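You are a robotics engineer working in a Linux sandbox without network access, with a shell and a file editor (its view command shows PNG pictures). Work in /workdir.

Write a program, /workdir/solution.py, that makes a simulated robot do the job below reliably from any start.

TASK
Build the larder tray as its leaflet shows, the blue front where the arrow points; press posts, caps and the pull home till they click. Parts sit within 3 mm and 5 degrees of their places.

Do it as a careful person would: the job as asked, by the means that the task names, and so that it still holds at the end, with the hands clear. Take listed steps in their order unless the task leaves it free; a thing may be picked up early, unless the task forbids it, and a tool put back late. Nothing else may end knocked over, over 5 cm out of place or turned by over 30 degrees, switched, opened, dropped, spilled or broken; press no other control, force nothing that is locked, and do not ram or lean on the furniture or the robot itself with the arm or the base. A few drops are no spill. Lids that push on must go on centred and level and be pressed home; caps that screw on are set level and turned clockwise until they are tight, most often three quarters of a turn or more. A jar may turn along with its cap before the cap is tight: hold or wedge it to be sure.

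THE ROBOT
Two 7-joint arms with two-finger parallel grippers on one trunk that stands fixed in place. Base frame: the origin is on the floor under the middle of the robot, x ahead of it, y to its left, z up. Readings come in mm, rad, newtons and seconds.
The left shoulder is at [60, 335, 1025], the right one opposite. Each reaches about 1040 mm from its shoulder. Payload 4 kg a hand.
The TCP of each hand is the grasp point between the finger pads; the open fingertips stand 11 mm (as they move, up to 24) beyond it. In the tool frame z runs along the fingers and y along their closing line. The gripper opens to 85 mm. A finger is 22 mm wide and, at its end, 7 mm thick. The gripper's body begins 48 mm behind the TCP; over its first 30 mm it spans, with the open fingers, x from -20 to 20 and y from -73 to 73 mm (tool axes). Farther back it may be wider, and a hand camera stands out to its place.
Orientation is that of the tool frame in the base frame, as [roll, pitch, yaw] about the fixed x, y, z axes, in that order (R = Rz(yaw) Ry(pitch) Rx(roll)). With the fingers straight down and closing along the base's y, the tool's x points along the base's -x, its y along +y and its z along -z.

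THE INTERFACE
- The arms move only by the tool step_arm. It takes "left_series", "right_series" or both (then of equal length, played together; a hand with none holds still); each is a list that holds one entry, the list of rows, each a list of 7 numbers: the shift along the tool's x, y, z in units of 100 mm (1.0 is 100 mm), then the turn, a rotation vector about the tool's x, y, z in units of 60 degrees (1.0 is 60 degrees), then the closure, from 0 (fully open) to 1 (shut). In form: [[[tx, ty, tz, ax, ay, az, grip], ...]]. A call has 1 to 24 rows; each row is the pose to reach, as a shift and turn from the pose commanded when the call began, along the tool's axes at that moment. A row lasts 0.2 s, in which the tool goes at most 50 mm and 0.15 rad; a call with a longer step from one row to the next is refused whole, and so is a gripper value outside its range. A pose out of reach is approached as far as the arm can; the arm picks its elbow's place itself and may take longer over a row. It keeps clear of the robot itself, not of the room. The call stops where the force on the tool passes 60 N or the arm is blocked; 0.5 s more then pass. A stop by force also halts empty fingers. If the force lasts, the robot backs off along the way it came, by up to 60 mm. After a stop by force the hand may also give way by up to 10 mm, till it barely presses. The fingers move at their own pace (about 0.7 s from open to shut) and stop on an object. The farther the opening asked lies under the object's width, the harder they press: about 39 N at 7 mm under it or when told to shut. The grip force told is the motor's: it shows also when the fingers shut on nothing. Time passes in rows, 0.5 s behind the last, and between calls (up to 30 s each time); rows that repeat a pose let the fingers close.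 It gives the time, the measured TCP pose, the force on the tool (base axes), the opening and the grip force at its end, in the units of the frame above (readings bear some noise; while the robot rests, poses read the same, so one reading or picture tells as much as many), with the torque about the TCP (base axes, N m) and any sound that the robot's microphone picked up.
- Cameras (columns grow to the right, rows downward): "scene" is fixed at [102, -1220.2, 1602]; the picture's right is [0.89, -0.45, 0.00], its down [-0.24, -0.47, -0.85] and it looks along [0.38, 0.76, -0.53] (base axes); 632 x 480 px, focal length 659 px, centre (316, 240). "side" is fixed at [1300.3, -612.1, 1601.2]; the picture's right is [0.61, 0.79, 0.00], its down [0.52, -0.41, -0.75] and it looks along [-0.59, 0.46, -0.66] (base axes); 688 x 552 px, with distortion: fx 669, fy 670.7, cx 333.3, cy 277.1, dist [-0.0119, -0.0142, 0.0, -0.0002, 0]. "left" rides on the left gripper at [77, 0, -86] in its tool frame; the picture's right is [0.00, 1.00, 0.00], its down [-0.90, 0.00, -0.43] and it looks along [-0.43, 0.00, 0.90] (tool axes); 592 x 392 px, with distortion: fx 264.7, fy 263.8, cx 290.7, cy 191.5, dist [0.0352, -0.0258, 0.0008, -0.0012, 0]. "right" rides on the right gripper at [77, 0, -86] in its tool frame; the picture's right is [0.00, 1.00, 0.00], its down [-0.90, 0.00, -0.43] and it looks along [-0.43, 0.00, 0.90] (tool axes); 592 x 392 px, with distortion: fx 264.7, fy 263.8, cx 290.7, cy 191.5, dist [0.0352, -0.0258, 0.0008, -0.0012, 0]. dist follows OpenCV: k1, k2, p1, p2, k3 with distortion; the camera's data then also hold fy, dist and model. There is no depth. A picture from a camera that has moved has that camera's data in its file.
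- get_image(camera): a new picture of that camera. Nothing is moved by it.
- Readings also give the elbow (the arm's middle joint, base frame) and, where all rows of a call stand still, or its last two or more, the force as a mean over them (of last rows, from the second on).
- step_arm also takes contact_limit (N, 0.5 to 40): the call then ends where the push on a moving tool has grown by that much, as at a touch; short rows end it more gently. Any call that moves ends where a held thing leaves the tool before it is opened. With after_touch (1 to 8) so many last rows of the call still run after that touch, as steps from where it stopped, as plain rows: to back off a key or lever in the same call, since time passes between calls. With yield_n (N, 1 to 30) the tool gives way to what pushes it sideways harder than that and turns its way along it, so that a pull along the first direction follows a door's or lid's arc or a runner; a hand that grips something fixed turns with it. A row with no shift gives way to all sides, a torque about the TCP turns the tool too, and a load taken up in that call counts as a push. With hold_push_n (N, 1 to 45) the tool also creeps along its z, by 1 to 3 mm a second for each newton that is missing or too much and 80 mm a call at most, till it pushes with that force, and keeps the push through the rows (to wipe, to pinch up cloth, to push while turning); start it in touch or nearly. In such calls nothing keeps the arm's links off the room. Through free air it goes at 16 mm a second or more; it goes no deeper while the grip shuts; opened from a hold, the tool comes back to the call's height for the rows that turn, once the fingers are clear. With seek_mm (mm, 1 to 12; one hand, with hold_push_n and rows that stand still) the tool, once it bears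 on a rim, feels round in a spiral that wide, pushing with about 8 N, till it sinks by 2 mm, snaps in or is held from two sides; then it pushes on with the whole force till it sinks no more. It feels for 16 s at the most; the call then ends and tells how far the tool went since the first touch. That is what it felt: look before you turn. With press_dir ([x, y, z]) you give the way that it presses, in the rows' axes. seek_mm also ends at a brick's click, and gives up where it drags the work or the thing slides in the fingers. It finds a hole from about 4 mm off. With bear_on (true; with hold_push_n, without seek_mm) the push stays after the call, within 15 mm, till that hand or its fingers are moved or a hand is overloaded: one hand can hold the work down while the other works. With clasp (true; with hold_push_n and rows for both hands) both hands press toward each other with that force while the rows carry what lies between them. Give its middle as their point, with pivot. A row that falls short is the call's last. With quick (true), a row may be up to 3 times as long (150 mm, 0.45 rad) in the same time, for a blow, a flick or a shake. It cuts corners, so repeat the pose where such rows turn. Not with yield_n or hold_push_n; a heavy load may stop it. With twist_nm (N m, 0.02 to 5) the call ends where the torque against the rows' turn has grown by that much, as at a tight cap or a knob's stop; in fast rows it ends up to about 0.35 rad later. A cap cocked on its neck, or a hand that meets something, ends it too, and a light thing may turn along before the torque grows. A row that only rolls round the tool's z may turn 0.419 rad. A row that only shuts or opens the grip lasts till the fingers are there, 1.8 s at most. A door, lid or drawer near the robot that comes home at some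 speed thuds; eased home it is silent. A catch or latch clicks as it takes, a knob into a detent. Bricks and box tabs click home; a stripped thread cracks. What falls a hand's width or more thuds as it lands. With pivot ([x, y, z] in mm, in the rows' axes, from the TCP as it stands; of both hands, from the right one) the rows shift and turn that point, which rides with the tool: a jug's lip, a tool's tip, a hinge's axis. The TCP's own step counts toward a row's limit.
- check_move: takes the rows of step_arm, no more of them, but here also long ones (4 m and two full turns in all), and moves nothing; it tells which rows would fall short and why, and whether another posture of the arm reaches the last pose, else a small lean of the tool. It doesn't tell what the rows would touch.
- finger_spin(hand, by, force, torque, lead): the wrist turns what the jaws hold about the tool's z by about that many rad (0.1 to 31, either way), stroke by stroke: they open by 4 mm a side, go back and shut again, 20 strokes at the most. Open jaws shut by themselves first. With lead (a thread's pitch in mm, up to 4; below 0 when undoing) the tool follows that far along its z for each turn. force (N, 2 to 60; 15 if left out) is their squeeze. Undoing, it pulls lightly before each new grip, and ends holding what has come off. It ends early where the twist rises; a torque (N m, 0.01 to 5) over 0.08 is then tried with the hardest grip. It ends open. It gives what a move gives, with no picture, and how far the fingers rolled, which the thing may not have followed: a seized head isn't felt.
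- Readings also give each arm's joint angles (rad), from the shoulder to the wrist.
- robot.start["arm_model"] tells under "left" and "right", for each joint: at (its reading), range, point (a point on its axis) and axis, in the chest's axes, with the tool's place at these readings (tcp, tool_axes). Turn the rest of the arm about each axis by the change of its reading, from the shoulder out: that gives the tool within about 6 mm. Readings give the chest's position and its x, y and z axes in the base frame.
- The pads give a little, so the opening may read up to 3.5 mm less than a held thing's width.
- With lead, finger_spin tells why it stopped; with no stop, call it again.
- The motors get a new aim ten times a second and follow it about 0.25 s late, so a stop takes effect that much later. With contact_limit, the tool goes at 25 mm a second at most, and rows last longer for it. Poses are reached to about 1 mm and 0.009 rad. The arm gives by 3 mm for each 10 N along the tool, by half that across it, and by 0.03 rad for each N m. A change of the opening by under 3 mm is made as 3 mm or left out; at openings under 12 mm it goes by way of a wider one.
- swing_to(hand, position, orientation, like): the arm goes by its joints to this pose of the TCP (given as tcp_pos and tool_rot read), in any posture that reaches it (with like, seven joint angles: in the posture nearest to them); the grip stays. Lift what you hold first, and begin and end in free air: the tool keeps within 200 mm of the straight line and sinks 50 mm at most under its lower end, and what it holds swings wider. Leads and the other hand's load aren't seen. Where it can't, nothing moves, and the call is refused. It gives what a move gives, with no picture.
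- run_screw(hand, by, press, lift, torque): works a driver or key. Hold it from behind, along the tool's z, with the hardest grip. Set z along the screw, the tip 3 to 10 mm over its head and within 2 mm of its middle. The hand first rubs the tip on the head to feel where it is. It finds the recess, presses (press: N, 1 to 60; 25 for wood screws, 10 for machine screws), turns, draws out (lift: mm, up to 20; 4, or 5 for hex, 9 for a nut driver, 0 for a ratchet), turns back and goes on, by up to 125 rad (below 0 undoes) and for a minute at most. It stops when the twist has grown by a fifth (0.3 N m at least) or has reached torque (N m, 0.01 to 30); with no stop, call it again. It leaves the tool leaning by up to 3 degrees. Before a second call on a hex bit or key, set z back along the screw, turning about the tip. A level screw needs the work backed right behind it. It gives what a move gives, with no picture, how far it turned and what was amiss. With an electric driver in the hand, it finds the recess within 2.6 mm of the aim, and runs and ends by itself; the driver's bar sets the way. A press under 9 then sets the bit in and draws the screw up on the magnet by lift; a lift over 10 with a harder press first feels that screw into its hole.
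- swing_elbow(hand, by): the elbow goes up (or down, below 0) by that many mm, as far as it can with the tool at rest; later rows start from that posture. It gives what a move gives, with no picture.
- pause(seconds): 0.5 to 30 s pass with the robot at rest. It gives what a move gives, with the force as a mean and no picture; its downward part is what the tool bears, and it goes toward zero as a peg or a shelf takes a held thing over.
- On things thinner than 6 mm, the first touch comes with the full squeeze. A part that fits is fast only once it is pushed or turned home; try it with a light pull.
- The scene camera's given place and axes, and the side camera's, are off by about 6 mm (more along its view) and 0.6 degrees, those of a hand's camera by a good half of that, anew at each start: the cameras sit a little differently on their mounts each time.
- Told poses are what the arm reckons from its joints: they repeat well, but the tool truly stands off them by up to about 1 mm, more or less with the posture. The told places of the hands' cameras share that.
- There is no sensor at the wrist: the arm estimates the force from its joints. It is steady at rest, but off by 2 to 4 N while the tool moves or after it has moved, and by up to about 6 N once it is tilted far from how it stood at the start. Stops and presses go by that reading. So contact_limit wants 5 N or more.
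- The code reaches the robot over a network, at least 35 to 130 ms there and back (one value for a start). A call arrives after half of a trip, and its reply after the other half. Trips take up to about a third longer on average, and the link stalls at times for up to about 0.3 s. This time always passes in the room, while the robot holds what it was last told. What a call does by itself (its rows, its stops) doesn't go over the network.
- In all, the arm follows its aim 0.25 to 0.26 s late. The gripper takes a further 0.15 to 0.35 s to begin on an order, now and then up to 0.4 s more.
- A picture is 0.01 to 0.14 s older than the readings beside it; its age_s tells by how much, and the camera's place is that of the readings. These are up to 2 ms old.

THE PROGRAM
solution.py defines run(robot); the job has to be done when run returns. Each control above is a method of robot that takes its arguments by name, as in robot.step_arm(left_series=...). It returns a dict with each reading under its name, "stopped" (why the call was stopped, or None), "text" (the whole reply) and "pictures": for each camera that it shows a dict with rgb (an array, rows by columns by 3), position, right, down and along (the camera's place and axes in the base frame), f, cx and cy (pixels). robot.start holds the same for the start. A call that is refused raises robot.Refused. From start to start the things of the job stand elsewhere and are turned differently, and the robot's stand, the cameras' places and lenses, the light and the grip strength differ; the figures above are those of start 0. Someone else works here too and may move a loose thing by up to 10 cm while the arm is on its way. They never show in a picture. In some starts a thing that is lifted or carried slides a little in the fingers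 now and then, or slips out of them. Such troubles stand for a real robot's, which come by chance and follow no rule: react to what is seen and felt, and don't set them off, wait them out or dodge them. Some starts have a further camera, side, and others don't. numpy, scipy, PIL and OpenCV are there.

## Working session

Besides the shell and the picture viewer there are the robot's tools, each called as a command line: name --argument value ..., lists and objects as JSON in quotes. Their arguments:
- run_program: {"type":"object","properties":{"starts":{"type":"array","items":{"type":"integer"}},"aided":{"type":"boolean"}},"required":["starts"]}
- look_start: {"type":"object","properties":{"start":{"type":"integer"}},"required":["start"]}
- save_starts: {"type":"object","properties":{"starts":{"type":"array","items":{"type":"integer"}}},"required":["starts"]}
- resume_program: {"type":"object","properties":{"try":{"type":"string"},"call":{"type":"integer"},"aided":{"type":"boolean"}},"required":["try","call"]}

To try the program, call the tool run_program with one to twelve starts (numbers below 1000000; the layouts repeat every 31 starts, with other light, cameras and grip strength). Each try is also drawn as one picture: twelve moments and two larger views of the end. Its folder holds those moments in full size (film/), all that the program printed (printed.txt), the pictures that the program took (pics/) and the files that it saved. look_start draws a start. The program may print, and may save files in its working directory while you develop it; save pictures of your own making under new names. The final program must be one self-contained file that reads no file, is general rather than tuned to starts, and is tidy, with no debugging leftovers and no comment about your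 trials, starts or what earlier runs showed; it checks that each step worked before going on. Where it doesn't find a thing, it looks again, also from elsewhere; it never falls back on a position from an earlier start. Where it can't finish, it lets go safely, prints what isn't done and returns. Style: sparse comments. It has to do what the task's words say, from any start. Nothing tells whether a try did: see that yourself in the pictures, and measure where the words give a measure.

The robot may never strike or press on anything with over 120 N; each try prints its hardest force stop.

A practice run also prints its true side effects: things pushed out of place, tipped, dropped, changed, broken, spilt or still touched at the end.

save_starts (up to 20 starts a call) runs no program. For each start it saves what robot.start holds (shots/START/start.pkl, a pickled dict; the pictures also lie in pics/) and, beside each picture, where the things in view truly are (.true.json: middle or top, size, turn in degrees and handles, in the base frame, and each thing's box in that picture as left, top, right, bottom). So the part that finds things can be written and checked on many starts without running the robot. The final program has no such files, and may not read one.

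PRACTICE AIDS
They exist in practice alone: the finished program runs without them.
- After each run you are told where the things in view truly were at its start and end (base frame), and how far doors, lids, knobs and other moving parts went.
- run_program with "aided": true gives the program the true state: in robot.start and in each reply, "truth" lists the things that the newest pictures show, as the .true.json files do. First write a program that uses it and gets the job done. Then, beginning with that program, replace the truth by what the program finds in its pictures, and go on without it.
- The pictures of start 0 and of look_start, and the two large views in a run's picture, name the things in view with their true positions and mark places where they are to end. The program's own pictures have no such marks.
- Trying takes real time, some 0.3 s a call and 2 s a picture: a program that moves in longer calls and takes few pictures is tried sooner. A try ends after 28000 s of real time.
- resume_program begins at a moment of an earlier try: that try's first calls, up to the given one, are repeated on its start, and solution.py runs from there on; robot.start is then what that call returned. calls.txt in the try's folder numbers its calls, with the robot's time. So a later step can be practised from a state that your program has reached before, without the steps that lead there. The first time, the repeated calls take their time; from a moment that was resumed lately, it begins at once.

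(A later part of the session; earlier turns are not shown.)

View /workdir/w/z.png

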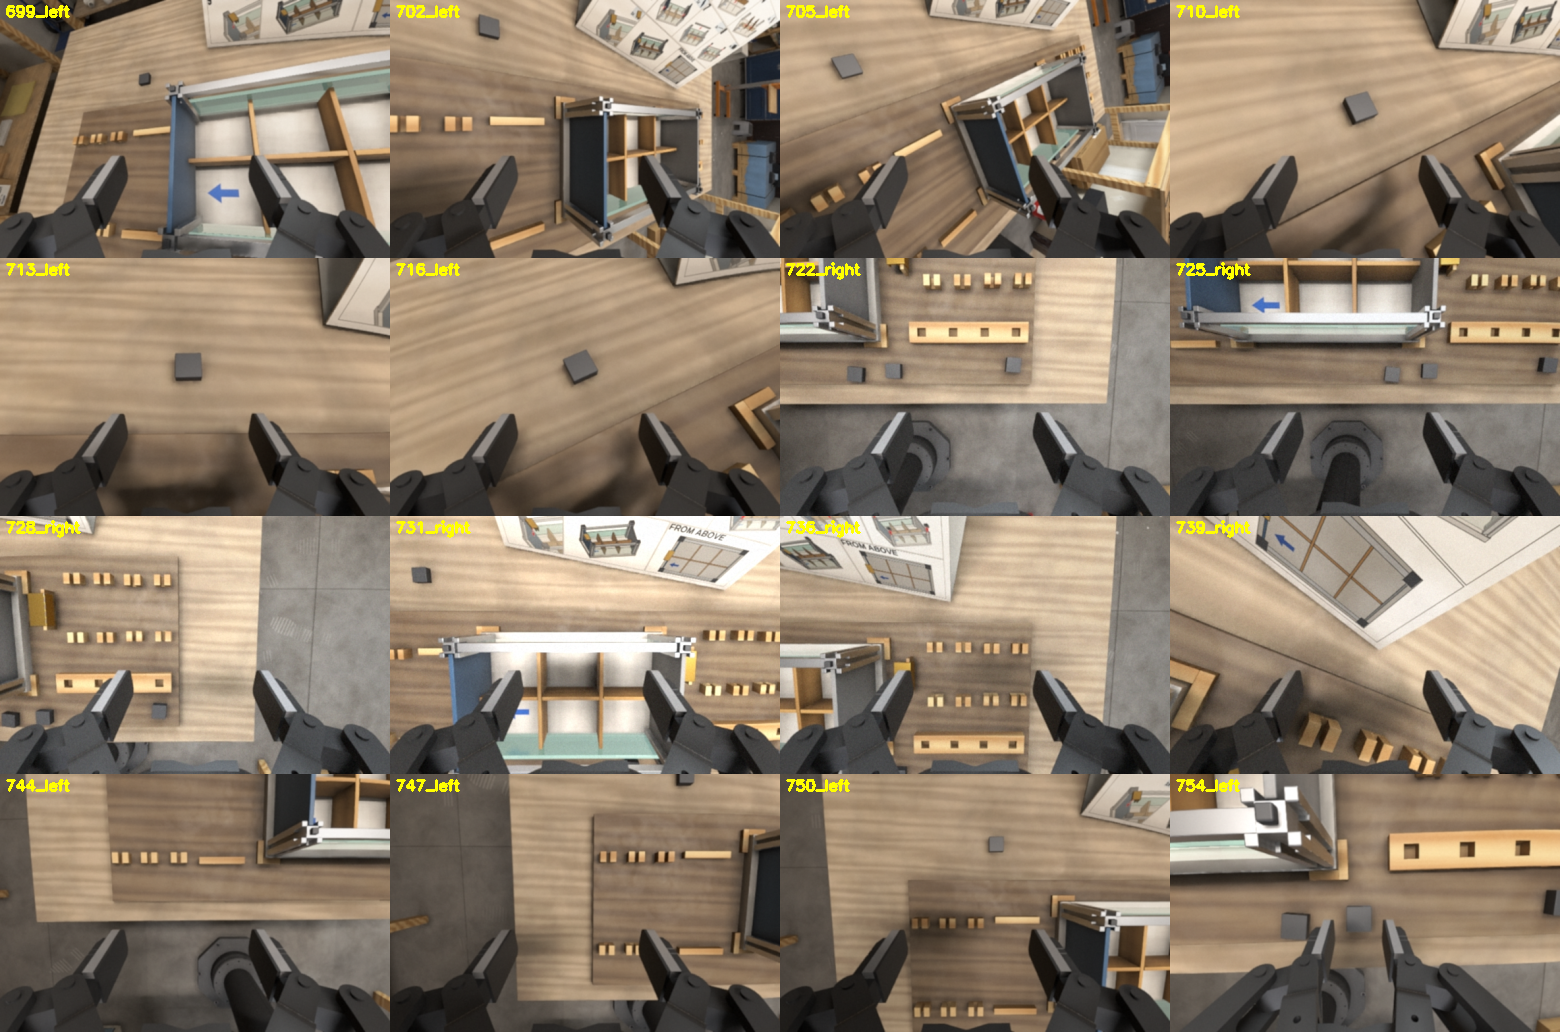

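View /workdir/w/z2.png

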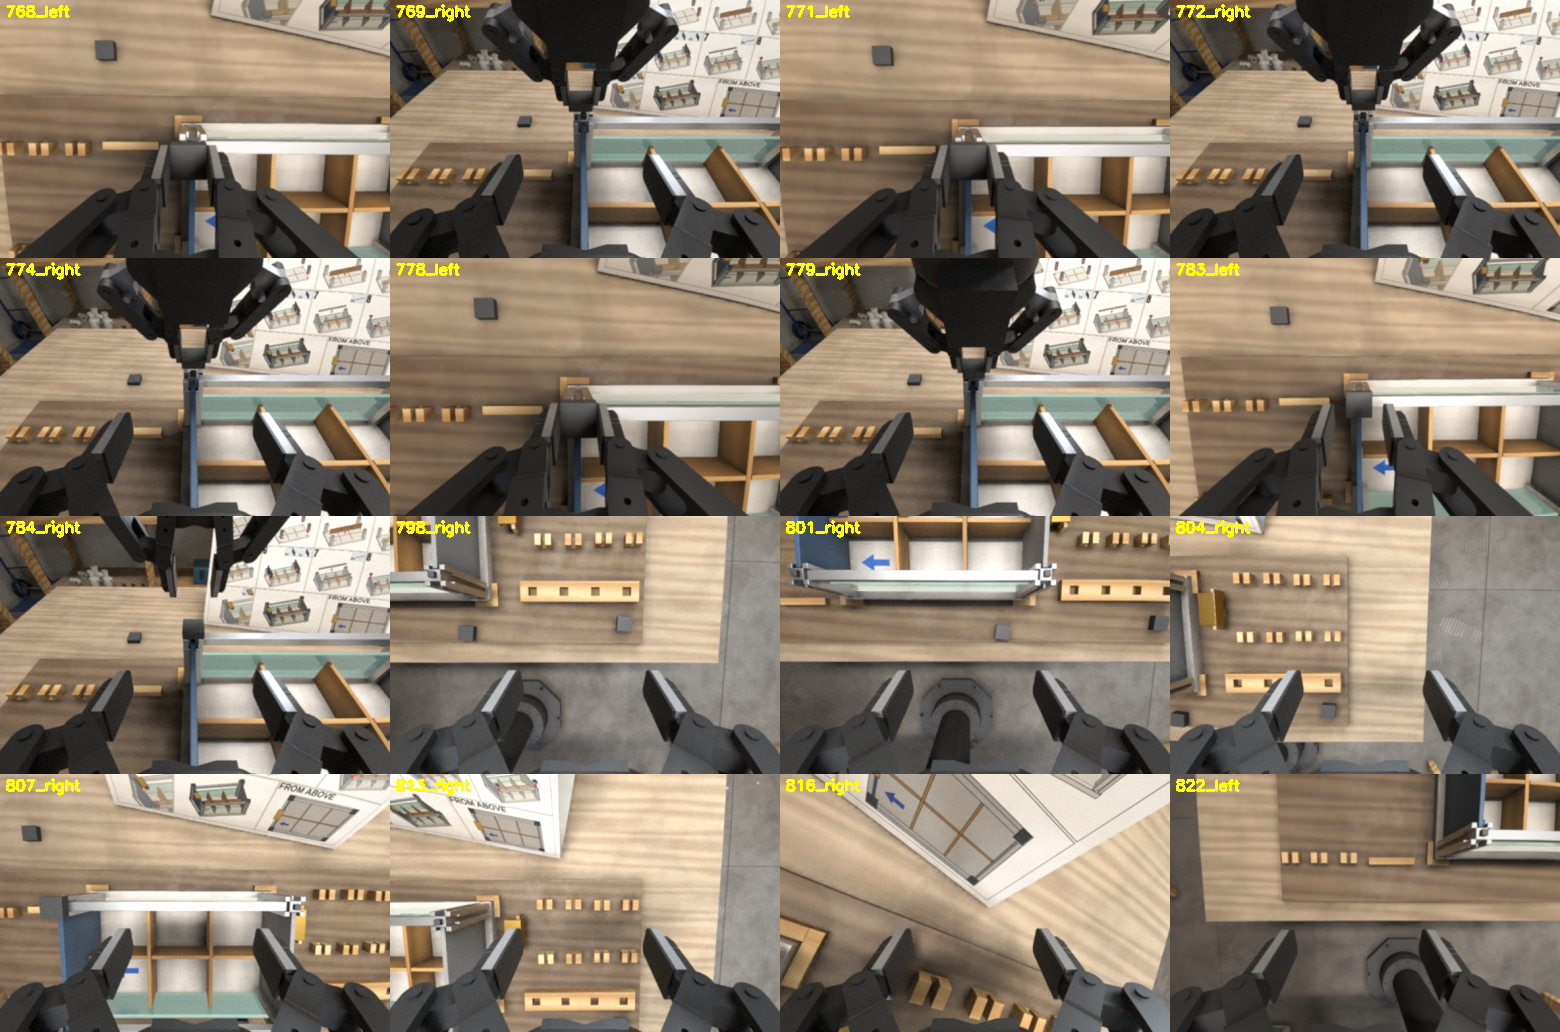

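```bash
cd /workdir; python3 - <<'E'
import cv2,glob,numpy as np
ims=[]
for n in [660,673,674,676,677,679,681,682,687,688,692,693]:
    f=glob.glob(f'runs/050_start2017/pics/{n:03d}_*.png')[0]
    im=cv2.imread(f)[60:300,176:416]; im=cv2.resize(im,(390,390),interpolation=cv2.INTER_CUBIC); cv2.putText(im,f.split('/')[-1],(5,16),0,.5,(0,255,255),2); ims.append(im)
cv2.imwrite('w/z.png',np.vstack([np.hstack(ims[i:i+4]) for i in (0,4,8)]))
E
cat w/src/b_vis.py
```

```text
# ---------------------------------------------------------------- vision

CAMERA = at(77, 0, -86) @ turn(Y, -25.5) @ turn(Z, 90)
VIEW_SPREAD = spread(0.4, 0.4, 0.4, 0.06, 0.06, 0.06)
EYE_SPREAD = np.r_[spread(4, 4, 4, 0.6, 0.6, 0.6), 0.006, 0.7, 0.7, [0.13 * DEG] * 7]
MOUNT, ZOOM, CENTRE, ZEROS = slice(6), 6, slice(7, 9), slice(9, 16)    # the entries of an arm's eye
EDGE_NOISE = 0.7


class View:
    """A hand camera's picture. The arm's eye corrects its mount, its lens and the joints' zeros, error this one pose."""

    def __init__(self, arm, picture, hands):
        self.arm, self.lens, self.hands = arm, picture, hands
        self.image = np.asarray(picture['rgb'], np.float32)
        self.told = at(*picture['position'])
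        axes = np.array([picture['right'], picture['down'], picture['along']], float).T
        self.told[:3, :3] = Rotation.from_matrix(axes).as_matrix()
        self.jacobian, self.error = arm.jacobian(self.told), np.zeros(6)

    def imagined(self, tool, hands):
        other = copy.copy(self)
        other.told, other.hands = tool @ CAMERA, hands
        return other

    @property
    def pose(self):
        return self.told @ rigid(self.error + self.jacobian @ self.arm.eye[ZEROS]) @ rigid(self.arm.eye[MOUNT])

    def project(self, points):
        local = apply(inv(self.pose), points)
        depth = np.maximum(local[..., 2], 0.6 * np.hypot(local[..., 0], local[..., 1]) + 1e-3)
        x, y = local[..., 0] / depth, local[..., 1] / depth
        k1, k2, p1, p2, k3 = self.lens.get('dist', np.zeros(5))
        r2 = x * x + y * y
        radial = 1 + r2 * (k1 + r2 * (k2 + r2 * k3))
        u = (x * radial + 2 * p1 * x * y + p2 * (r2 + 2 * x * x)) * self.lens['f']
        v = (y * radial + 2 * p2 * x * y + p1 * (r2 + 2 * y * y)) * self.lens.get('fy', self.lens['f'])
        return np.stack([u, v], -1) * (1 + self.arm.eye[ZOOM]) + self.arm.eye[CENTRE] + [self.lens['cx'], self.lens['cy']]

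    def inside(self, points):
        pixels = self.project(points)
        return ((pixels > 4) & (pixels < np.array(self.image.shape[1::-1]) - 5)).all(-1)

    def sees(self, points, solids):
        eye = self.pose[:3, 3]
        return self.inside(points) & ~hidden(eye, points, self.hands, 2) & ~hidden(eye, points, solids, 0.7)

    def sample(self, pixels, image=None, smooth=cv2.INTER_LINEAR):
        grid = pixels.reshape(len(pixels), -1, 2).astype(np.float32)
        values = cv2.remap(self.image if image is None else image, grid, None, smooth)
        return values.reshape(pixels.shape[:-1] + (-1,))

    def colour(self, points):
        return self.sample(self.project(points))

    def normals(self, points, directions):
        tangent = self.project(points + 0.1 * directions) - self.project(points)
        return np.stack([tangent[..., 1], -tangent[..., 0]], -1) / (norm(tangent, axis=-1, keepdims=True) + 1e-9)

    def pulls(self, points, normals):
        """Pixels that each edge moves along its normal for a millimetre along x, y and z."""
        pixels = self.project(points)
        return np.stack([((self.project(points + 0.01 * e) - pixels) * normals).sum(1) * 100 for e in np.eye(3)], 1)

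    def visible(self, thing, solids):
        """The thing's edge points that this picture shows, and their directions, in its own frame."""
        points, directions = thing.kind.edges
        world = apply(thing.pose, points)
        shown = self.sees(world, solids) & ~hidden(self.pose[:3, 3], world, thing.solids, -0.02)
        rays = apply(inv(thing.pose), self.pose[:3, 3]) - points
        shown &= abs((rays * directions).sum(1)) < 0.985 * norm(rays, axis=1)
        return points[shown], directions[shown]

    def find_edges(self, points, normals, radius, signed):
        """Distance along each normal to the likeliest edge, in pixels, and that edge's contrast."""
        span = np.arange(-radius - 1, radius + 1.01, 0.25)
        tangents = normals[:, ::-1] * [-1, 1]
        grid = (self.project(points)[:, None, None] + span[:, None, None] * normals[:, None, None]
                + np.array([-1, 0, 1])[:, None] * tangents[:, None, None])
        profile = self.sample(grid, smooth=cv2.INTER_CUBIC).mean(2)
        change = profile[:, 4:] - profile[:, :-4]
        slope = np.maximum(change.mean(2), 0) if signed else norm(change, axis=2) / math.sqrt(3)
        before, here, after, span = slope[:, :-2], slope[:, 1:-1], slope[:, 2:], span[3:-3]
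        score = np.where((here >= before) & (here > after), np.sqrt(here) * np.exp(-(span / radius) ** 2), 0)
        best = np.arange(len(points)), score.argmax(1)
        bend = np.minimum(before[best] - 2 * here[best] + after[best], -1e-6)
        found = score[best] > 0
        return (span[best[1]] + 0.125 * (before[best] - after[best]) / bend) * found, here[best] * found


def wrench(points, pulls, frame):
    local = pulls @ frame[:3, :3]
    return np.c_[local, np.cross(apply(inv(frame), points), local)]


def adjust(views, groups, solids, radii, calibrate=False):
    """Fits the edges of things in the views and returns the share of each thing's edges that match.

    A group is (things that move as one, a frame, their spread in it); solids(thing) may hide a thing.
    """
    arms = list(dict.fromkeys(view.arm for view in views)) if calibrate else []
    blocks = ([([view], view.error, VIEW_SPREAD) for view in views] + [([arm], arm.eye, EYE_SPREAD) for arm in arms]
              + [(things, np.zeros(6), np.maximum(sigma, 1e-6)) for things, _, sigma in groups])
    ends = np.cumsum([len(value) for _, value, _ in blocks])
    slot = {owner: slice(end - len(value), end) for (owners, value, _), end in zip(blocks, ends) for owner in owners}
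    state, sigma = (np.concatenate([block[k] for block in blocks]) for k in (1, 2))
    frames = {thing: frame for things, frame, _ in groups for thing in things}
    first = {thing: thing.pose for thing in frames}
    for k, radius in enumerate(np.repeat(radii, 2)):
        if k % 6 == 0:
            shown = {(view, thing): view.visible(thing, solids(thing)) for view in views for thing in frames}
        normal, right = np.diag(sigma ** -2), -state / sigma ** 2
        matches = {thing: [] for thing in frames}
        for (view, thing), (points, directions) in shown.items():
            if not len(points):
                continue
            points = apply(thing.pose, points)
            normals = view.normals(points, directions @ thing.pose[:3, :3].T)
            offsets, contrast = view.find_edges(points, normals, radius, thing.kind.bright)
            pulls = view.pulls(points, normals)
            rows = np.zeros((len(points), len(state)))
            rows[:, slot[view]] = -wrench(points, pulls, view.pose)
            rows[:, slot[thing]] = wrench(points, pulls, frames[thing])
            if calibrate:
                zoom = ((view.project(points) - [view.lens['cx'], view.lens['cy']]) * normals).sum(1)
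                rows[:, slot[view.arm]] = np.c_[rows[:, slot[view]], zoom, normals, rows[:, slot[view]] @ view.jacobian]
            weight = contrast ** 2 / (contrast ** 2 + 36) / (1 + (offsets / (radius / 4)) ** 2) / EDGE_NOISE ** 2
            normal += rows.T @ (rows * weight[:, None])
            right += rows.T @ (offsets * weight)
            matches[thing] += list((abs(offsets) < 0.7) & (contrast > 3))
        state = state + np.linalg.solve(normal, right)
        for view in views:
            view.error = state[slot[view]]
        for arm in arms:
            arm.eye = state[slot[arm]]
        for thing, frame in frames.items():
            thing.pose = about(frame, rigid(state[slot[thing]])) @ first[thing]
    return {thing: sum(hits) / (len(hits) + 5) for thing, hits in matches.items()}


def doubt(views, thing, solids):
    """How far off the thing's corners may be after a fit in these views."""
    normal = np.diag(spread(5, 5, 5, 5, 5, 5) ** -2)
    for view in views:
        points, directions = view.visible(thing, solids)
        points = apply(thing.pose, points)
        rows = wrench(points, view.pulls(points, view.normals(points, directions @ thing.pose[:3, :3].T)), thing.pose)
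        normal += rows.T @ rows / EDGE_NOISE ** 2
    rows = wrench(np.repeat(thing.kind.corners, 3, 0), np.tile(np.eye(3), (8, 1)), np.eye(4))
    return math.sqrt(np.trace(rows @ inv(normal) @ rows.T) / 8)


def search(views, thing, solids, frame, sigma, rounds=6):
    """Moves the thing, within its spread, to where its edges lie best on those of the pictures."""
    rng = np.random.default_rng(0)
    evidence = []
    for view in views:
        points, directions = view.visible(thing, solids)
        if len(points):
            keep = rng.permutation(len(points))[:220]
            points = apply(thing.pose, points[keep])
            normals = view.normals(points, directions[keep] @ thing.pose[:3, :3].T)
            soft = cv2.GaussianBlur(view.image, None, 0.6)
            slopes = [cv2.Sobel(soft, cv2.CV_32F, dx, 1 - dx, scale=0.125) for dx in (1, 0)]
            evidence.append((view, points, normals.astype(np.float32), slopes))
    best = np.zeros(6)
    for k in range(rounds):
        tries = best + rng.normal(size=(600, 6)) * (rng.random((600, 6)) < (0.8, 0.4)[k % 2]) * (1.2, 0.8, 0.3)[k % 3]
        tries[0] = best
        motions = about(frame, rigid(tries * sigma))
        score = -0.4 * (tries ** 2).sum(1)
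        for view, points, normals, slopes in evidence:
            pixels = view.project(points @ motions[:, :3, :3].transpose(0, 2, 1) + motions[:, None, :3, 3])
            slope = sum(view.sample(pixels, slopes[c]) * normals[:, c, None] for c in (0, 1))
            slope = np.maximum(slope.mean(2), 0) if thing.kind.bright else norm(slope, axis=2) / math.sqrt(3)
            score += (slope / (slope + 8)).sum(1)
        best = tries[score.argmax()]
    thing.pose = about(frame, rigid(best * sigma)) @ thing.pose


def slide(views, thing, solids):
    """Shifts a long thing along its length if its ends match better there, which its long edges cannot tell."""
    start = thing.pose

    def score(shift):
        thing.pose = start @ at(shift)
        total = 3 * min(0, gap(thing.solids, solids, 0) + 2) - (shift / 20) ** 2
        for view in views:
            points, directions = view.visible(thing, solids)
            across = abs(directions[:, X]) < 0.5
            if across.any():
                points = apply(thing.pose, points[across])
                offsets, contrast = view.find_edges(points, view.normals(points, directions[across] @ start[:3, :3].T), 1.5, False)
                total += (contrast / (contrast + 10) * (abs(offsets) < 0.9) - 0.25).sum()
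        return total

    shift = max(range(-40, 41), key=score) if thing.kind.half[X] > 40 else 0
    thing.pose = start @ at(shift) if abs(shift) > 2 else start
    return abs(shift) > 2


def plan_view(view, frame, xs, ys):
    """The picture as seen from straight above the frame's xy plane (rows along x), and its points."""
    points = apply(frame, np.stack([*np.meshgrid(xs, ys, indexing='ij'), np.zeros((len(xs), len(ys)))], -1))
    return view.colour(points), points


def blueness(rgb):
    return (rgb[..., 2] - rgb[..., 0]) / (rgb[..., 2] + rgb[..., 0] + 10)


def guess_base(view):
    """Rough pose of the white plate, from its outline and its arrow."""
    best, span = (-1, None), np.arange(-220, 221, 4.0)
    x, y = np.meshgrid(span, span, indexing='ij')
    for height in (738, 768, 798):
        image, points = plan_view(view, at(z=height), np.arange(280, 1150, 4.0), np.arange(-800, 800, 4.0))
        white = image.min(2)
        for yaw in range(-90, 90, 5):
            c, s = math.cos(yaw * DEG), math.sin(yaw * DEG)
            outside = np.maximum(abs(c * x + s * y) - 105, abs(c * y - s * x) - 165)
            inner, rim = (outside < 0) & (outside > -40), (outside > 0) & (outside < 25)
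            score = cv2.filter2D(white, -1, (inner / inner.sum() - rim / rim.sum()).astype(np.float32))
            peak = np.unravel_index(score.argmax(), score.shape)
            if score[peak] > best[0]:
                best = score[peak], at(*points[peak]) @ turn(Z, yaw)
    arrow = [(x, y, 0) for x in range(-65, -24, 4) for y in range(75, 136, 4)]
    return max((best[1], best[1] @ turn(Z, 180)), key=lambda pose: blueness(view.colour(apply(pose, arrow))).std())


def greyness(view, frame):
    """Per pixel: 0 for the colour of the wood, 1 for the grey of the gripper and the caps."""
    tint = blueness(cv2.GaussianBlur(view.image, None, 0.8))
    wood = apply(frame, [(x, y, TABLE_TOP) for x in range(-215, 200, 10) for y in range(-590, 591, 10)])
    warm = np.percentile(view.sample(view.project(wood[view.inside(wood)]), tint), 25)
    grey = max(np.median(tint[-len(tint) // 10:]), warm + 0.12)
    return np.clip((tint - warm) / (grey - warm), 0, 1).astype(np.float32)


def grey_spots(view, frame, solids):
    """Places on the table where the picture shows something grey of about a cap's size."""
    _, points = plan_view(view, frame @ at(z=TABLE_TOP), *(np.arange(*span, 2.0) for span in TABLE.T))
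    rays = view.pose[:3, 3] - points
    points = points + rays / rays[..., Z:] * (BOARD_TOP - TABLE_TOP + 4)
    mask = (view.sample(view.project(points), greyness(view, frame))[..., 0] > 0.55) & view.inside(points)
    mask[mask] = view.sees(points[mask], solids)
    count, labels = cv2.connectedComponents(cv2.morphologyEx(mask.astype(np.uint8), cv2.MORPH_OPEN, np.ones((5, 5))))
    blobs = [points[labels == k] for k in range(1, count)]
    return [blob.mean(0) for blob in blobs if len(blob) > 50 and np.ptp(blob, axis=0).max() < 90]


def guess_cap(views, spot, frame):
    """Pose of a cap-shaped box near the spot that is grey within and whose edges lie on those of the pictures."""
    rng, half, faces = np.random.default_rng(0), CAP.half, CUBE_EDGES.mean(1)
    points = (faces[:, None] + np.linspace(-0.8, 0.8, 5)[:, None] * (CUBE_EDGES[:, :1] - faces[:, None])) * half
    greys = [greyness(view, frame) for view in views]
    poses = at(*spot) @ rigid(np.c_[rng.normal(size=(20000, 3)) * 5, Rotation.random(20000, random_state=0).as_rotvec()])
    for size in np.geomspace(1, 0.06, 14):
        axes, centres, score = poses[:, :3, :3], poses[:, :3, 3], 0
        for view, grey in zip(views, greys):
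            pixels = view.project(np.einsum('nij,epj->nepi', axes, points) + centres[:, None, None])
            middle = view.project(centres[:, None, None])
            shown = (np.einsum('nji,nj->ni', axes, view.pose[:3, 3] - centres)[:, None] * faces > half).any(2)
            tangent = pixels[:, :, -1:] - pixels[:, :, :1]
            length = norm(tangent, axis=-1) + 1e-6
            soft = cv2.GaussianBlur(np.log(view.image.mean(2) + 15), None, 0.6 + 2 * size)
            slope = view.sample(pixels, np.dstack(np.gradient(soft)) * np.float32(1.1 + 2 * size))
            slope = abs(slope[..., 1] * tangent[..., 1] - slope[..., 0] * tangent[..., 0]) / length
            score += ((slope / (slope + 0.04) - 0.3) * length * shown[..., None]).sum((1, 2)) / 1500
            score += np.minimum(view.sample(middle + 0.88 * (pixels - middle), grey), 0.7).mean((1, 2, 3))
        best = poses[np.argsort(-score)[:max(10, int(300 * size))]]
        shake = rigid(rng.normal(size=(3000, 6)) * spread(2.5, 2.5, 2.5, 12, 12, 12) * size)
        poses = np.concatenate([best, best[rng.integers(len(best), size=3000)] @ shake])
    return poses[0] @ at(z=-half[Z])


def right_way_up(views, pose):
    """The cap's pose or its flipped one, by whether the face that is seen best has the hole."""
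    def facing(pair):
        eye = apply(inv(pair[1]), pair[0].pose[:3, 3])
        return eye[Z] / norm(eye)
    view, pose = max(itertools.product(views, (pose, pose @ CAP_FLIP)), key=facing)
    face = view.colour(apply(pose, [[(x, y, CAP.top) for x in range(-7, 8)] for y in range(-7, 8)])).mean(2)
    dark, usual = np.percentile(cv2.blur(face, (2, 2)), (6, 70))
    return pose @ CAP_FLIP if dark < 0.75 * usual else pose


def skin(half, count=60):
    """Points spread over the faces of a box, and their normals, each as long as its share of the area."""
    points, normals, areas = [], [], 4 * half.prod() / half
    for axis, sign in itertools.product((X, Y, Z), SIGNS):
        order = np.arange(max(3, int(count * areas[axis] / areas.sum()))) + 0.5
        face = np.full((len(order), 3), float(sign))
        face[:, [k for k in np.argsort(-half) if k != axis]] = 2 * np.c_[order / len(order), order * 0.618 % 1] - 1
        points += list(face * half)
        normals += [np.eye(3)[axis] * sign * areas[axis] / len(order)] * len(order)
    return np.array(points), np.array(normals)


def likelihood(colours, usual, scatter):
    return -np.log(scatter).sum() - 3.5 * np.log1p((((colours - usual) / scatter) ** 2).sum(-1) / 4)


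class Clues:
    """A picture without its distortion, rated for a lost part: where its colour fits better than the known things'."""
    FOCAL, HALF = 170, np.float32([200, 132])

    def __init__(self, view, part, frame, things):
        self.kind, self.eye, self.back = part.kind, view.pose[:3, 3], inv(view.pose).astype(np.float32)
        u, v = np.meshgrid(*(np.arange(-half, half + 1) / self.FOCAL for half in self.HALF))
        rays = apply(view.pose, np.dstack([u, v, np.ones(u.shape)]))
        colours = np.log(view.sample(view.project(rays), cv2.GaussianBlur(view.image, None, 0.6)) + 8) @ TINTS.T
        depths = np.array([entry(self.eye, rays, thing.solids, 0) for thing in things])
        depth = np.minimum(depths.min(0), 1e4)
        hits = apply(inv(frame), self.eye + (rays - self.eye) * depth[..., None])
        valid = view.inside(rays) & (entry(self.eye, rays, view.hands, 2) > depth)
        valid &= ((hits[..., :2] > TABLE[0]) & (hits[..., :2] < TABLE[1])).all(2)
        wood = valid & (hits[..., Z] < BOARD_TOP + 0.1)
        bare = valid if part.pose is None else valid & (entry(self.eye, rays, part.solids, 8) > depth)
        light = np.median(colours[wood & bare], 0) - [*WOOD, 0.15]

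        def painted(colour):
            return light + [*colour, 0], np.array([0.07, 0.025, 0.5]) + 0.1 * norm(colour)

        def plain(region):
            usual = np.median(colours[region], 0)
            return usual, np.hypot(1.5 * np.median(abs(colours[region] - usual), 0), [0.015, 0.01, 0.15])

        floors = [valid & (abs(hits[..., Z] - level) < 0.1) for level in (TABLE_TOP, BOARD_TOP, 0)]
        floors = [floor for floor in floors if (floor & bare).sum() > 1500]
        rest = valid & ~np.any(floors, 0)
        regions = [(floor, plain(floor & bare)) for floor in floors] + [(rest & wood, painted(WOOD))]
        regions += [(rest & ~wood & (own == depth), painted(thing.colour)) for thing, own in zip(things, depths)]
        known = np.full(u.shape, -99.0)
        for region, model in regions:
            near = cv2.dilate(region.astype(np.uint8), np.ones((3, 3))) > 0
            known[near] = np.maximum(known[near], likelihood(colours[near], *model))
        self.odds = valid * np.tanh((likelihood(colours, *painted(part.colour)) - known) / 4)
        self.depth = valid * depth
        down, right = np.gradient(colours * [1, 0.5, 0.5], axis=(0, 1))
        lines = np.dstack([(right ** 2 - down ** 2).sum(2), 2 * (right * down).sum(2)])    # at twice their angle
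        strength = np.sqrt(norm(lines, axis=2, keepdims=True) + 1e-12)
        self.lines = lines / strength / (strength + 0.02)

    def lookup(self, image, points, blur):
        """The blurred image at the points, whether they are in sight, their pixels and their depth."""
        local = points.astype(np.float32) @ self.back[:3, :3].T + self.back[:3, 3]
        depth = np.maximum(local[..., Z], 20)
        pixels = np.clip(local[..., :2] / depth[..., None] * self.FOCAL + self.HALF, 0, 2 * self.HALF)
        values = cv2.remap(cv2.GaussianBlur(image.astype(np.float32), None, blur), pixels, None, cv2.INTER_LINEAR)
        column, row = np.rint(pixels).astype(int).transpose(2, 0, 1)
        return values, depth < self.depth[row, column] + 2 + 2 * blur, pixels, depth

    def rate(self, poses, blur):
        """For a box of the part's size at each pose: the odds within it, the lines round it, and its area."""
        axes, centres, half, faces = poses[:, :3, :3], poses[:, :3, 3], self.kind.half, CUBE_EDGES.mean(1)
        eye = np.einsum('nji,nj->ni', axes, self.eye - centres)
        points, normals = skin(half)
        odds, shown, _, depth = self.lookup(self.odds, points @ axes.transpose(0, 2, 1) + centres[:, None], blur)
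        area = shown * np.maximum(eye @ normals.T - (points * normals).sum(1), 0) * self.FOCAL ** 2 / np.maximum(depth, 120) ** 3
        points = (faces + np.linspace(-0.85, 0.85, 7)[:, None, None] * (CUBE_EDGES[:, 0] - faces)).reshape(-1, 3) * half
        lines, shown, pixels, _ = self.lookup(self.lines, points @ axes.transpose(0, 2, 1) + centres[:, None], blur)
        du, dv = np.tile(pixels[:, -12:] - pixels[:, :12], (7, 1)).transpose(2, 0, 1)
        length = np.hypot(du, dv) + 1e-3
        match = (lines[..., 0] * (dv ** 2 - du ** 2) - 2 * lines[..., 1] * du * dv) / length - 0.1 * length
        shown &= np.tile((eye[:, None] * faces > half).any(2), 7)
        return np.array([(odds * area).sum(1), (match * shown).sum(1) / 7, area.sum(1)])


def guess_part(clues, frame, solids, likely):
    """Pose of the box that best explains the clues without being buried in other things."""
    rng, kind = np.random.default_rng(0), clues[0].kind
    grid = np.stack(np.meshgrid(*(np.arange(*span, 4) for span in TABLE.T), [TABLE_TOP], indexing='ij'), -1)[:, :, 0]
    fall = entry(apply(frame, [0, 0, 1e5]), apply(frame, grid), solids, 0)
    ground = TABLE_TOP + 1e5 * (1 - np.minimum(fall, 1))
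    props, ground = cv2.dilate(ground, np.ones((7, 7))), cv2.erode(ground, np.ones((2, 2)))
    points = apply(frame, rng.uniform([*TABLE[0], TABLE_TOP], [*TABLE[1], 120], (600, 600, 3)))
    odds = sum(np.multiply(*clue.lookup(clue.odds, points, 2)[:2]) for clue in clues)
    anchors = points.reshape(-1, 3)[np.argsort(-odds.ravel())[:1500]].repeat(8, 0)
    poses = rigid(np.c_[anchors, Rotation.random(len(anchors), random_state=0).as_rotvec()])
    poses = poses @ rigid(rng.uniform(-1, 1, (len(poses), 6)) * [*kind.half, 0, 0, 0])
    stride = np.r_[np.maximum(8, kind.half / 5), np.minimum(0.44, 20 / np.sqrt(kind.half @ kind.half - kind.half ** 2))]
    for size in np.geomspace(1, 0.05, 22):
        blur, poses = 0.4 + 2.5 * size, np.concatenate([poses, np.array(likely) @ at(*kind.middle)])
        inside, round_it, _ = sum(clue.rate(poses, blur) for clue in clues)
        local = inv(frame) @ poses
        local = skin(kind.half)[0] @ local[:, :3, :3].transpose(0, 2, 1) + local[:, None, :3, 3]
        i, j = np.clip((local[..., :2] - TABLE[0]) / 4 + 0.5, 0, np.array(ground.shape) - 1).astype(int).transpose(2, 0, 1)
        buried = np.clip(ground[i, j] - local[..., Z] - 2 * blur, 0, 10).mean(1)
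        afloat = np.maximum(0, (local[..., Z] - props[i, j]).min(1) - 3 - 5 * blur)
        score = (inside + 2 * (1 + blur) * round_it) * np.exp(-buried / 2 - afloat / 15)
        best = poses[np.argsort(-score)[:int(250 * size)]]
        shake = rigid(rng.normal(size=(2000, 6)) * (rng.random((2000, 6)) < 0.6) * stride * size)
        poses = np.concatenate([best, best[rng.integers(len(best), size=2000)] @ shake])
    return poses[0] @ at(*-kind.middle)
```

View /workdir/w/z.png

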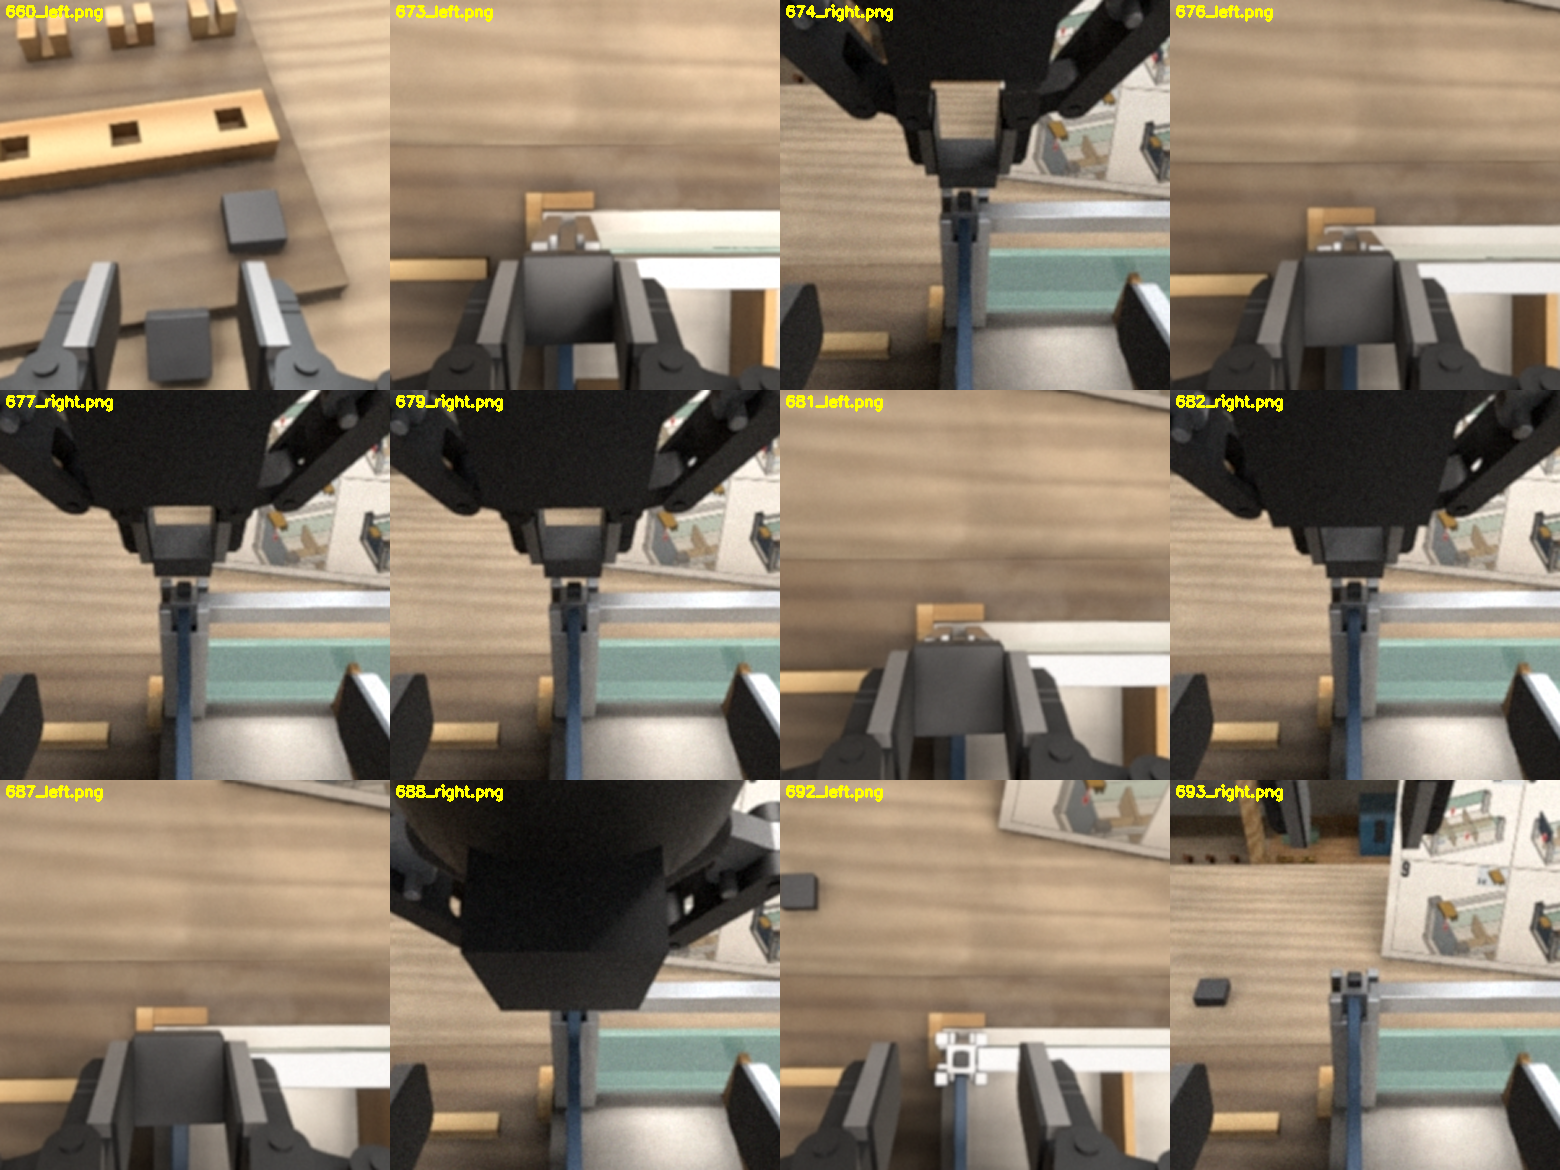

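```bash
cd /workdir; cat w/src/a_geo.py
```

```text
"""Builds the larder tray with two arms, guided by the hand cameras.

Lengths are mm, poses are 4x4 matrices. The kit's frame lies in the middle of the base plate's top,
with y along the arrow. A box is the affine image of the cube [-1, 1]^3.
"""
import copy
import functools
import itertools
import math
import re
from dataclasses import dataclass, replace

import cv2
import numpy as np
from scipy.spatial.transform import Rotation

inv, norm = np.linalg.inv, np.linalg.norm
DEG = math.pi / 180
X, Y, Z = 0, 1, 2
SIGNS = (1, -1)
CUBE = np.array(list(itertools.product(SIGNS, repeat=3)), float)
CUBE_EDGES = np.array([(a, b) for a, b in itertools.combinations(CUBE, 2) if abs(a - b).sum() == 2])


class Setback(Exception):
    """A step did not go as planned."""


# ---------------------------------------------------------------- geometry

def at(x=0.0, y=0.0, z=0.0):
    pose = np.eye(4)
    pose[:3, 3] = x, y, z
    return pose


def turn(axis, degrees):
    pose, i, j = np.eye(4), (axis + 1) % 3, (axis + 2) % 3
    pose[i, i] = pose[j, j] = math.cos(degrees * DEG)
    pose[j, i] = math.sin(degrees * DEG)
    pose[i, j] = -pose[j, i]
    return pose


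def rigid(twist):
    twist = np.array(twist, float)
    pose = np.tile(np.eye(4), twist.shape[:-1] + (1, 1))
    pose[..., :3, :3] = Rotation.from_rotvec(twist[..., 3:]).as_matrix()
    pose[..., :3, 3] = twist[..., :3]
    return pose


def between(a, b):
    """Shift and rotation vector from pose a to pose b, in a's axes."""
    step = inv(a) @ b
    return np.r_[step[:3, 3], Rotation.from_matrix(step[:3, :3]).as_rotvec()]


def apart(a, b):
    step = between(a, b)
    return norm(step[:3]), norm(step[3:]) / DEG


def steps(a, b, mm, degrees):
    distance, angle = apart(a, b)
    count = max(1, math.ceil(distance / mm), math.ceil(angle / degrees))
    return list(a @ rigid(np.outer(np.arange(1, count + 1) / count, between(a, b))))


def about(frame, motion):
    return frame @ motion @ inv(frame)


def apply(pose, points):
    return np.asarray(points, float) @ pose[:3, :3].T + pose[:3, 3]


def unit(vector):
    return np.divide(vector, norm(vector))


def heading(pose):
    return math.atan2(pose[1, 0], pose[0, 0]) / DEG


def levelled(pose, height):
    return at(*pose[:2, 3], height) @ turn(Z, heading(pose))


def lean(pitch, yaw=0.0):
    """Tool pointing down and, by pitch, towards the bearing yaw, with its camera on top."""
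    return turn(Z, yaw) @ turn(Y, -pitch) @ turn(X, 180)


def spread(*values):
    """Three distances and three angles in degrees, as the spread of a twist."""
    return np.array(values, float) * [1, 1, 1, DEG, DEG, DEG]


def boxes(*limits):
    """Boxes from (x0, x1, y0, y1, z0, z1)."""
    spans = np.array(limits, float).reshape(-1, 3, 2)
    return np.array([at(*s.mean(1)) @ np.diag([*abs(s[:, 1] - s[:, 0]) / 2, 1]) for s in spans])


def beam(a, b, half_width, half_depth):
    """Box from a to b; its width lies as nearly along x as it can."""
    a, b = np.array(a, float), np.array(b, float)
    depth = np.cross(b - a, [1, 0, 1e-6])
    width = np.cross(depth, b - a)
    box = at(*(a + b) / 2)
    box[:3, :3] = np.c_[width / norm(width) * half_width, depth / norm(depth) * half_depth, (b - a) / 2]
    return box[None]


def gap(these, those, far=40.0):
    """Least clearance between two sets of boxes, by separating axes; negative where they overlap."""
    offset = those[None, :, :3, 3] - these[:, None, :3, 3]
    extent = abs(these[:, None, :3, :3]).sum(3) + abs(those[None, :, :3, :3]).sum(3)
    i, j = np.nonzero((abs(offset) - extent).max(2) < far)
    if not len(i):
        return far
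    a, b = these[i, :3, :3].transpose(0, 2, 1), those[j, :3, :3].transpose(0, 2, 1)
    axes = np.concatenate([a, b, np.cross(a[:, :, None], b[:, None]).reshape(-1, 9, 3)], 1)
    axes /= np.maximum(norm(axes, axis=2, keepdims=True), 1e-9)
    widths = abs(axes @ np.concatenate([a, b], 1).transpose(0, 2, 1)).sum(2)
    gaps = np.where(widths > 1e-3, abs(axes @ offset[i, j, :, None])[..., 0] - widths, -np.inf)
    return min(far, gaps.max(1).min())


def entry(eye, points, solids, margin):
    """Share of the way from the eye to each point at which it first meets a box, grown by the margin."""
    result = np.full(np.shape(points)[:-1], np.inf)
    for box, back in zip(solids, inv(solids)):
        size = 1 + margin / norm(box[:3, :3], axis=0)
        start = apply(back, eye)
        ray = apply(back, points) - start
        ray[abs(ray) < 1e-9] = 1e-9
        t0, t1 = (-size - start) / ray, (size - start) / ray
        enter, leave = np.minimum(t0, t1).max(-1), np.maximum(t0, t1).min(-1)
        result = np.where((enter < leave) & (leave > 0), np.minimum(result, enter), result)
    return result


def hidden(eye, points, solids, margin):
    return entry(eye, points, solids, margin) < 1


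def within(points, solids):
    return np.any([abs(apply(back, points)).max(-1) < 1 for back in inv(solids)], 0)


def along(segments, spacing):
    """Points on line segments, and their directions."""
    points, directions = [], []
    for a, b in np.array(segments, float):
        length = norm(b - a)
        count = int(max(0, length - 3) / min(spacing, max(2, length / 12))) + 1
        share = 0.5 + (np.arange(count) - (count - 1) / 2) * max(0, length - 3) / max(1, count - 1) / length
        points += list(a + np.outer(share, b - a))
        directions += [(b - a) / length] * count
    return np.array(points), np.array(directions)


def outer_edges(solids, spacing):
    """Points on the convex edges of a union of boxes, and their directions."""
    points, directions = along([edge for box in solids for edge in apply(box, CUBE_EDGES)], spacing)
    convex = within(points[:, None] + 0.05 * CUBE, solids).sum(1) == 2
    return points[convex], directions[convex]


# ---------------------------------------------------------------- the kit

BOARD_TOP, TABLE_TOP = -16, -28
TABLE = np.array([(-222, -594), (210, 594)])    # its free part

# Colours as warmth and greenness, which TINTS takes from the logarithms of red, green and blue; then brightness.
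TINTS = np.array([(0.62, 0.16, -0.78), (-0.78, 1.4, -0.62), (1 / 3, 1 / 3, 1 / 3)])
WOOD, GREY, ORANGE, GREEN, BLUE, BRASS = (0.16, 0), (0, 0), (0.41, 0.05), (-0.11, 0.17), (-0.24, 0.02), (0.54, 0.22)


@dataclass(eq=False)
class Kind:
    solids: np.ndarray
    edges: tuple = None
    top: float = 0        # height of the edge or face that is gripped
    thick: float = 6      # between the jaws
    depths: tuple = ()    # how far the fingers may reach below the top
    offsets: tuple = (0,)
    pitches: range = range(10, 65, 5)
    rolls: tuple = (0,)   # of the hand against the part that its holder allows
    turns: tuple = (0, 180)    # about its height, and
    tumbles: tuple = (0,)      # about its length, after which it looks the same
    gates: tuple = ()     # heights over its seat at which it enters something
    holder: tuple = ()    # the same for its holder
    play: float = 0       # across its last gate, if it may go in leaning
    button: tuple = ()    # where it is pressed home
    bright: bool = False  # its edges run with the brighter side on their right

    def __post_init__(self):
        self.edges = self.edges or outer_edges(self.solids, 5)
        corners = np.concatenate([apply(box, CUBE) for box in self.solids])
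        self.low, self.high = corners.min(0), corners.max(0)
        self.corners = np.where(CUBE > 0, self.high, self.low)
        self.middle, self.half = (self.high + self.low) / 2, (self.high - self.low) / 2

    def turned(self, axis, degrees):
        return about(at(*self.middle), turn(axis, degrees))


def base_outline():
    def square(x, y, half):
        return [(x - half, y - half), (x - half, y + half), (x + half, y + half), (x + half, y - half)]
    g, arm, end = 3.45, 86.5, 146.5
    grooves = [(-g, -end), (-g, -50 - g), (-arm, -50 - g), (-arm, -50 + g), (-g, -50 + g),
               (-g, 50 - g), (-arm, 50 - g), (-arm, 50 + g), (-g, 50 + g), (-g, end)]
    loops = [[(105, -165), (105, 165), (-105, 165), (-105, -165)],
             grooves + [(-x, -y) for x, y in grooves],
             [(-50.3, 81), (-50.3, 107.8), (-59.1, 107.8), (-45, 128.8), (-30.9, 107.8), (-39.7, 107.8), (-39.7, 81)]]
    loops += [square(90 * i, 150 * j, 7.15) for i in SIGNS for j in SIGNS]
    return along([[(*loop[k - 1], 0), (*loop[k], 0)] for loop in loops for k in range(len(loop))], 4)


def plate(length, height, slots=(), solid=(0, 0), **more):
    """A 6 mm plate; at its slots only the heights within solid remain."""
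    cuts = [-length / 2] + [x + side for x in slots for side in (-3.7, 3.7)] + [length / 2]
    pieces = [(a, b, -3, 3, *(solid if k % 2 else (0, height))) for k, (a, b) in enumerate(zip(cuts, cuts[1:]))]
    return Kind(boxes(*pieces), top=height, depths=(26, 20, 15, 12), offsets=(0, -12, 12, -22, 22, -30, 30),
                rolls=(0, -1.5, 1.5), holder=(14,), **more)


BASE = Kind(boxes((-105, 105, -165, 165, BOARD_TOP, 0)), base_outline(), bright=True)
POST = Kind(boxes((-6.7, 6.7, -6.7, 6.7, -10, 0), (-7, 7, -7, 7, 0, 96), (-4, 4, -4, 4, 96, 103),
                  *[(inner * i, 13 * i, inner * j, 13 * j, *heights) for i in SIGNS for j in SIGNS
                    for inner, heights in ((3.9, (0, 80)), (7, (80, 96)))]),
            top=96, thick=26, depths=(37,), turns=(0, 90, 180, 270), gates=(10,), holder=(10,), button=(0, 0, 103))
LONG = plate(292, 50, (-50, 50), (0, 25), gates=(5,))
CROSS = plate(172, 50, (0,), (25, 50), gates=(50, 25, 5))
PANE = plate(284, 58, tumbles=(0, 180), gates=(96, 80), play=2.2)
PANEL = plate(164, 94, tumbles=(0, 180), gates=(96, 80))
RAIL = Kind(boxes((-142, 142, -6, 6, 0, 12)), top=12, thick=12, depths=(19, 16, 10), offsets=(0, -12, 12, -22, 22),
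            rolls=(0, -8, 8), tumbles=(0, 90, 180, 270), gates=(16,), play=1.6)
CAP = Kind(boxes((-13.4, 13.4, -13.4, 13.4, 0, 12)), top=12, thick=27, depths=(10, 7), offsets=(0, -4, 4),
           pitches=range(-60, 61, 10), rolls=(0, -8, 8), turns=(0, 90, 180, 270), gates=(7,), button=(0, 0, 12))
CAP_FLIP = CAP.turned(X, 180)
PULL = Kind(boxes((-14.8, 14.8, -28, 28, 0, 2.5), (-14.8, -12.4, -28, 28, -14, 0), (-5.6, -3.2, -28, 28, -14, 0),
                  (12.4, 14.8, -28, 28, -6.5, 0)),
            top=2.5, thick=56, depths=(16, 13, 10), offsets=(0, -4, 4, -8, 8, -12, 12), turns=(0,),
            gates=(14,), holder=(14,), button=(-8, 0, 2.5))

# name, kind, colour, place in its holder, place in the tray; in the leaflet's order
LEAFLET = [
    *[(f'post {k + 1}', POST, GREY, at(-90, -241 - 56 * k, -3), at(x, y))
      for k, (x, y) in enumerate([(90, 150), (90, -150), (-90, 150), (-90, -150)])],
    ('long divider', LONG, ORANGE, at(-20, 318, -12), at(0, 0, -5) @ turn(Z, 90)),
    ('cross divider 1', CROSS, ORANGE, at(48, -262, -12), at(0, -50, -5)),
    ('cross divider 2', CROSS, ORANGE, at(48, -314, -12), at(0, 50, -5)),
    ('side pane 1', PANE, GREEN, at(-20, 370, -12), at(90) @ turn(Z, 90)),
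    ('side pane 2', PANE, GREEN, at(-20, 420, -12), at(-90) @ turn(Z, 90)),
    ('back panel', PANEL, GREY, at(48, -366, -12), at(0, -150)),
    ('front panel', PANEL, BLUE, at(48, -418, -12), at(0, 150)),
    ('rail 1', RAIL, GREY, at(-20, 265, -4), at(90, 0, 80) @ turn(Z, 90)),
    ('rail 2', RAIL, GREY, at(-20, 217, -4), at(-90, 0, 80) @ turn(Z, 90)),
    *[(f'cap {k + 1}', CAP, GREY, None, at(x, y, 96))
      for k, (x, y) in enumerate([(90, 150), (90, -150), (-90, 150), (-90, -150)])],
    ('pull', PULL, BRASS, at(44, -206, 8) @ turn(Z, 90), at(0, 159, 94) @ turn(Z, 90)),
]

BOARD = (-185, 145, -445, 445, TABLE_TOP, BOARD_TOP)
FIXTURES = Kind(boxes(
    (-232, 500, -900, 900, -70, TABLE_TOP), BOARD,
    (215, 480, -330, 330, TABLE_TOP, 250),    # the leaflet on its stand
    (-108, -72, -431, -219, BOARD_TOP, -3), (9, 79, -218, -212, BOARD_TOP, 8),
    *[(x - 6, x + 6, 201, 282, BOARD_TOP, -4) for x in (-105, 65)],
    *[(home[0, 3] + 0.6 * i * kind.high[X] - 9, home[0, 3] + 0.6 * i * kind.high[X] + 9,
       home[1, 3] + 3.5 * j, home[1, 3] + 13.5 * j, BOARD_TOP, 2)
      for _, kind, _, home, _ in LEAFLET if kind.thick == 6 for i in SIGNS for j in SIGNS],
    *[(x * i, 117 * i, y * j, 178 * j, BOARD_TOP, -5) for i in SIGNS for j in SIGNS for x, y in ((74, 168), (107, 138))],
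), edges=((), ()))


@dataclass(eq=False)
class Thing:
    name: str
    kind: Kind
    colour: tuple = GREY
    home: np.ndarray = None    # in its holder, and
    seat: np.ndarray = None    # in the tray, both in the kit's frame
    pose: np.ndarray = None
    done: bool = False

    @property
    def solids(self):
        return self.pose @ self.kind.solids

    @property
    def centre(self):
        return apply(self.pose, self.kind.middle)

    def near(self, frame, place):
        return place is not None and norm(apply(frame @ place, self.kind.middle) - self.centre) < 8


def assembly(parts):
    """The base plate with these parts in their seats, as one piece."""
    pieces = [(BASE, at()), *((part.kind, part.seat) for part in parts)]
    edges = [(apply(seat, kind.edges[0]), kind.edges[1] @ seat[:3, :3].T) for kind, seat in pieces]
    return Kind(np.concatenate([seat @ kind.solids for kind, seat in pieces]), tuple(map(np.concatenate, zip(*edges))))
```

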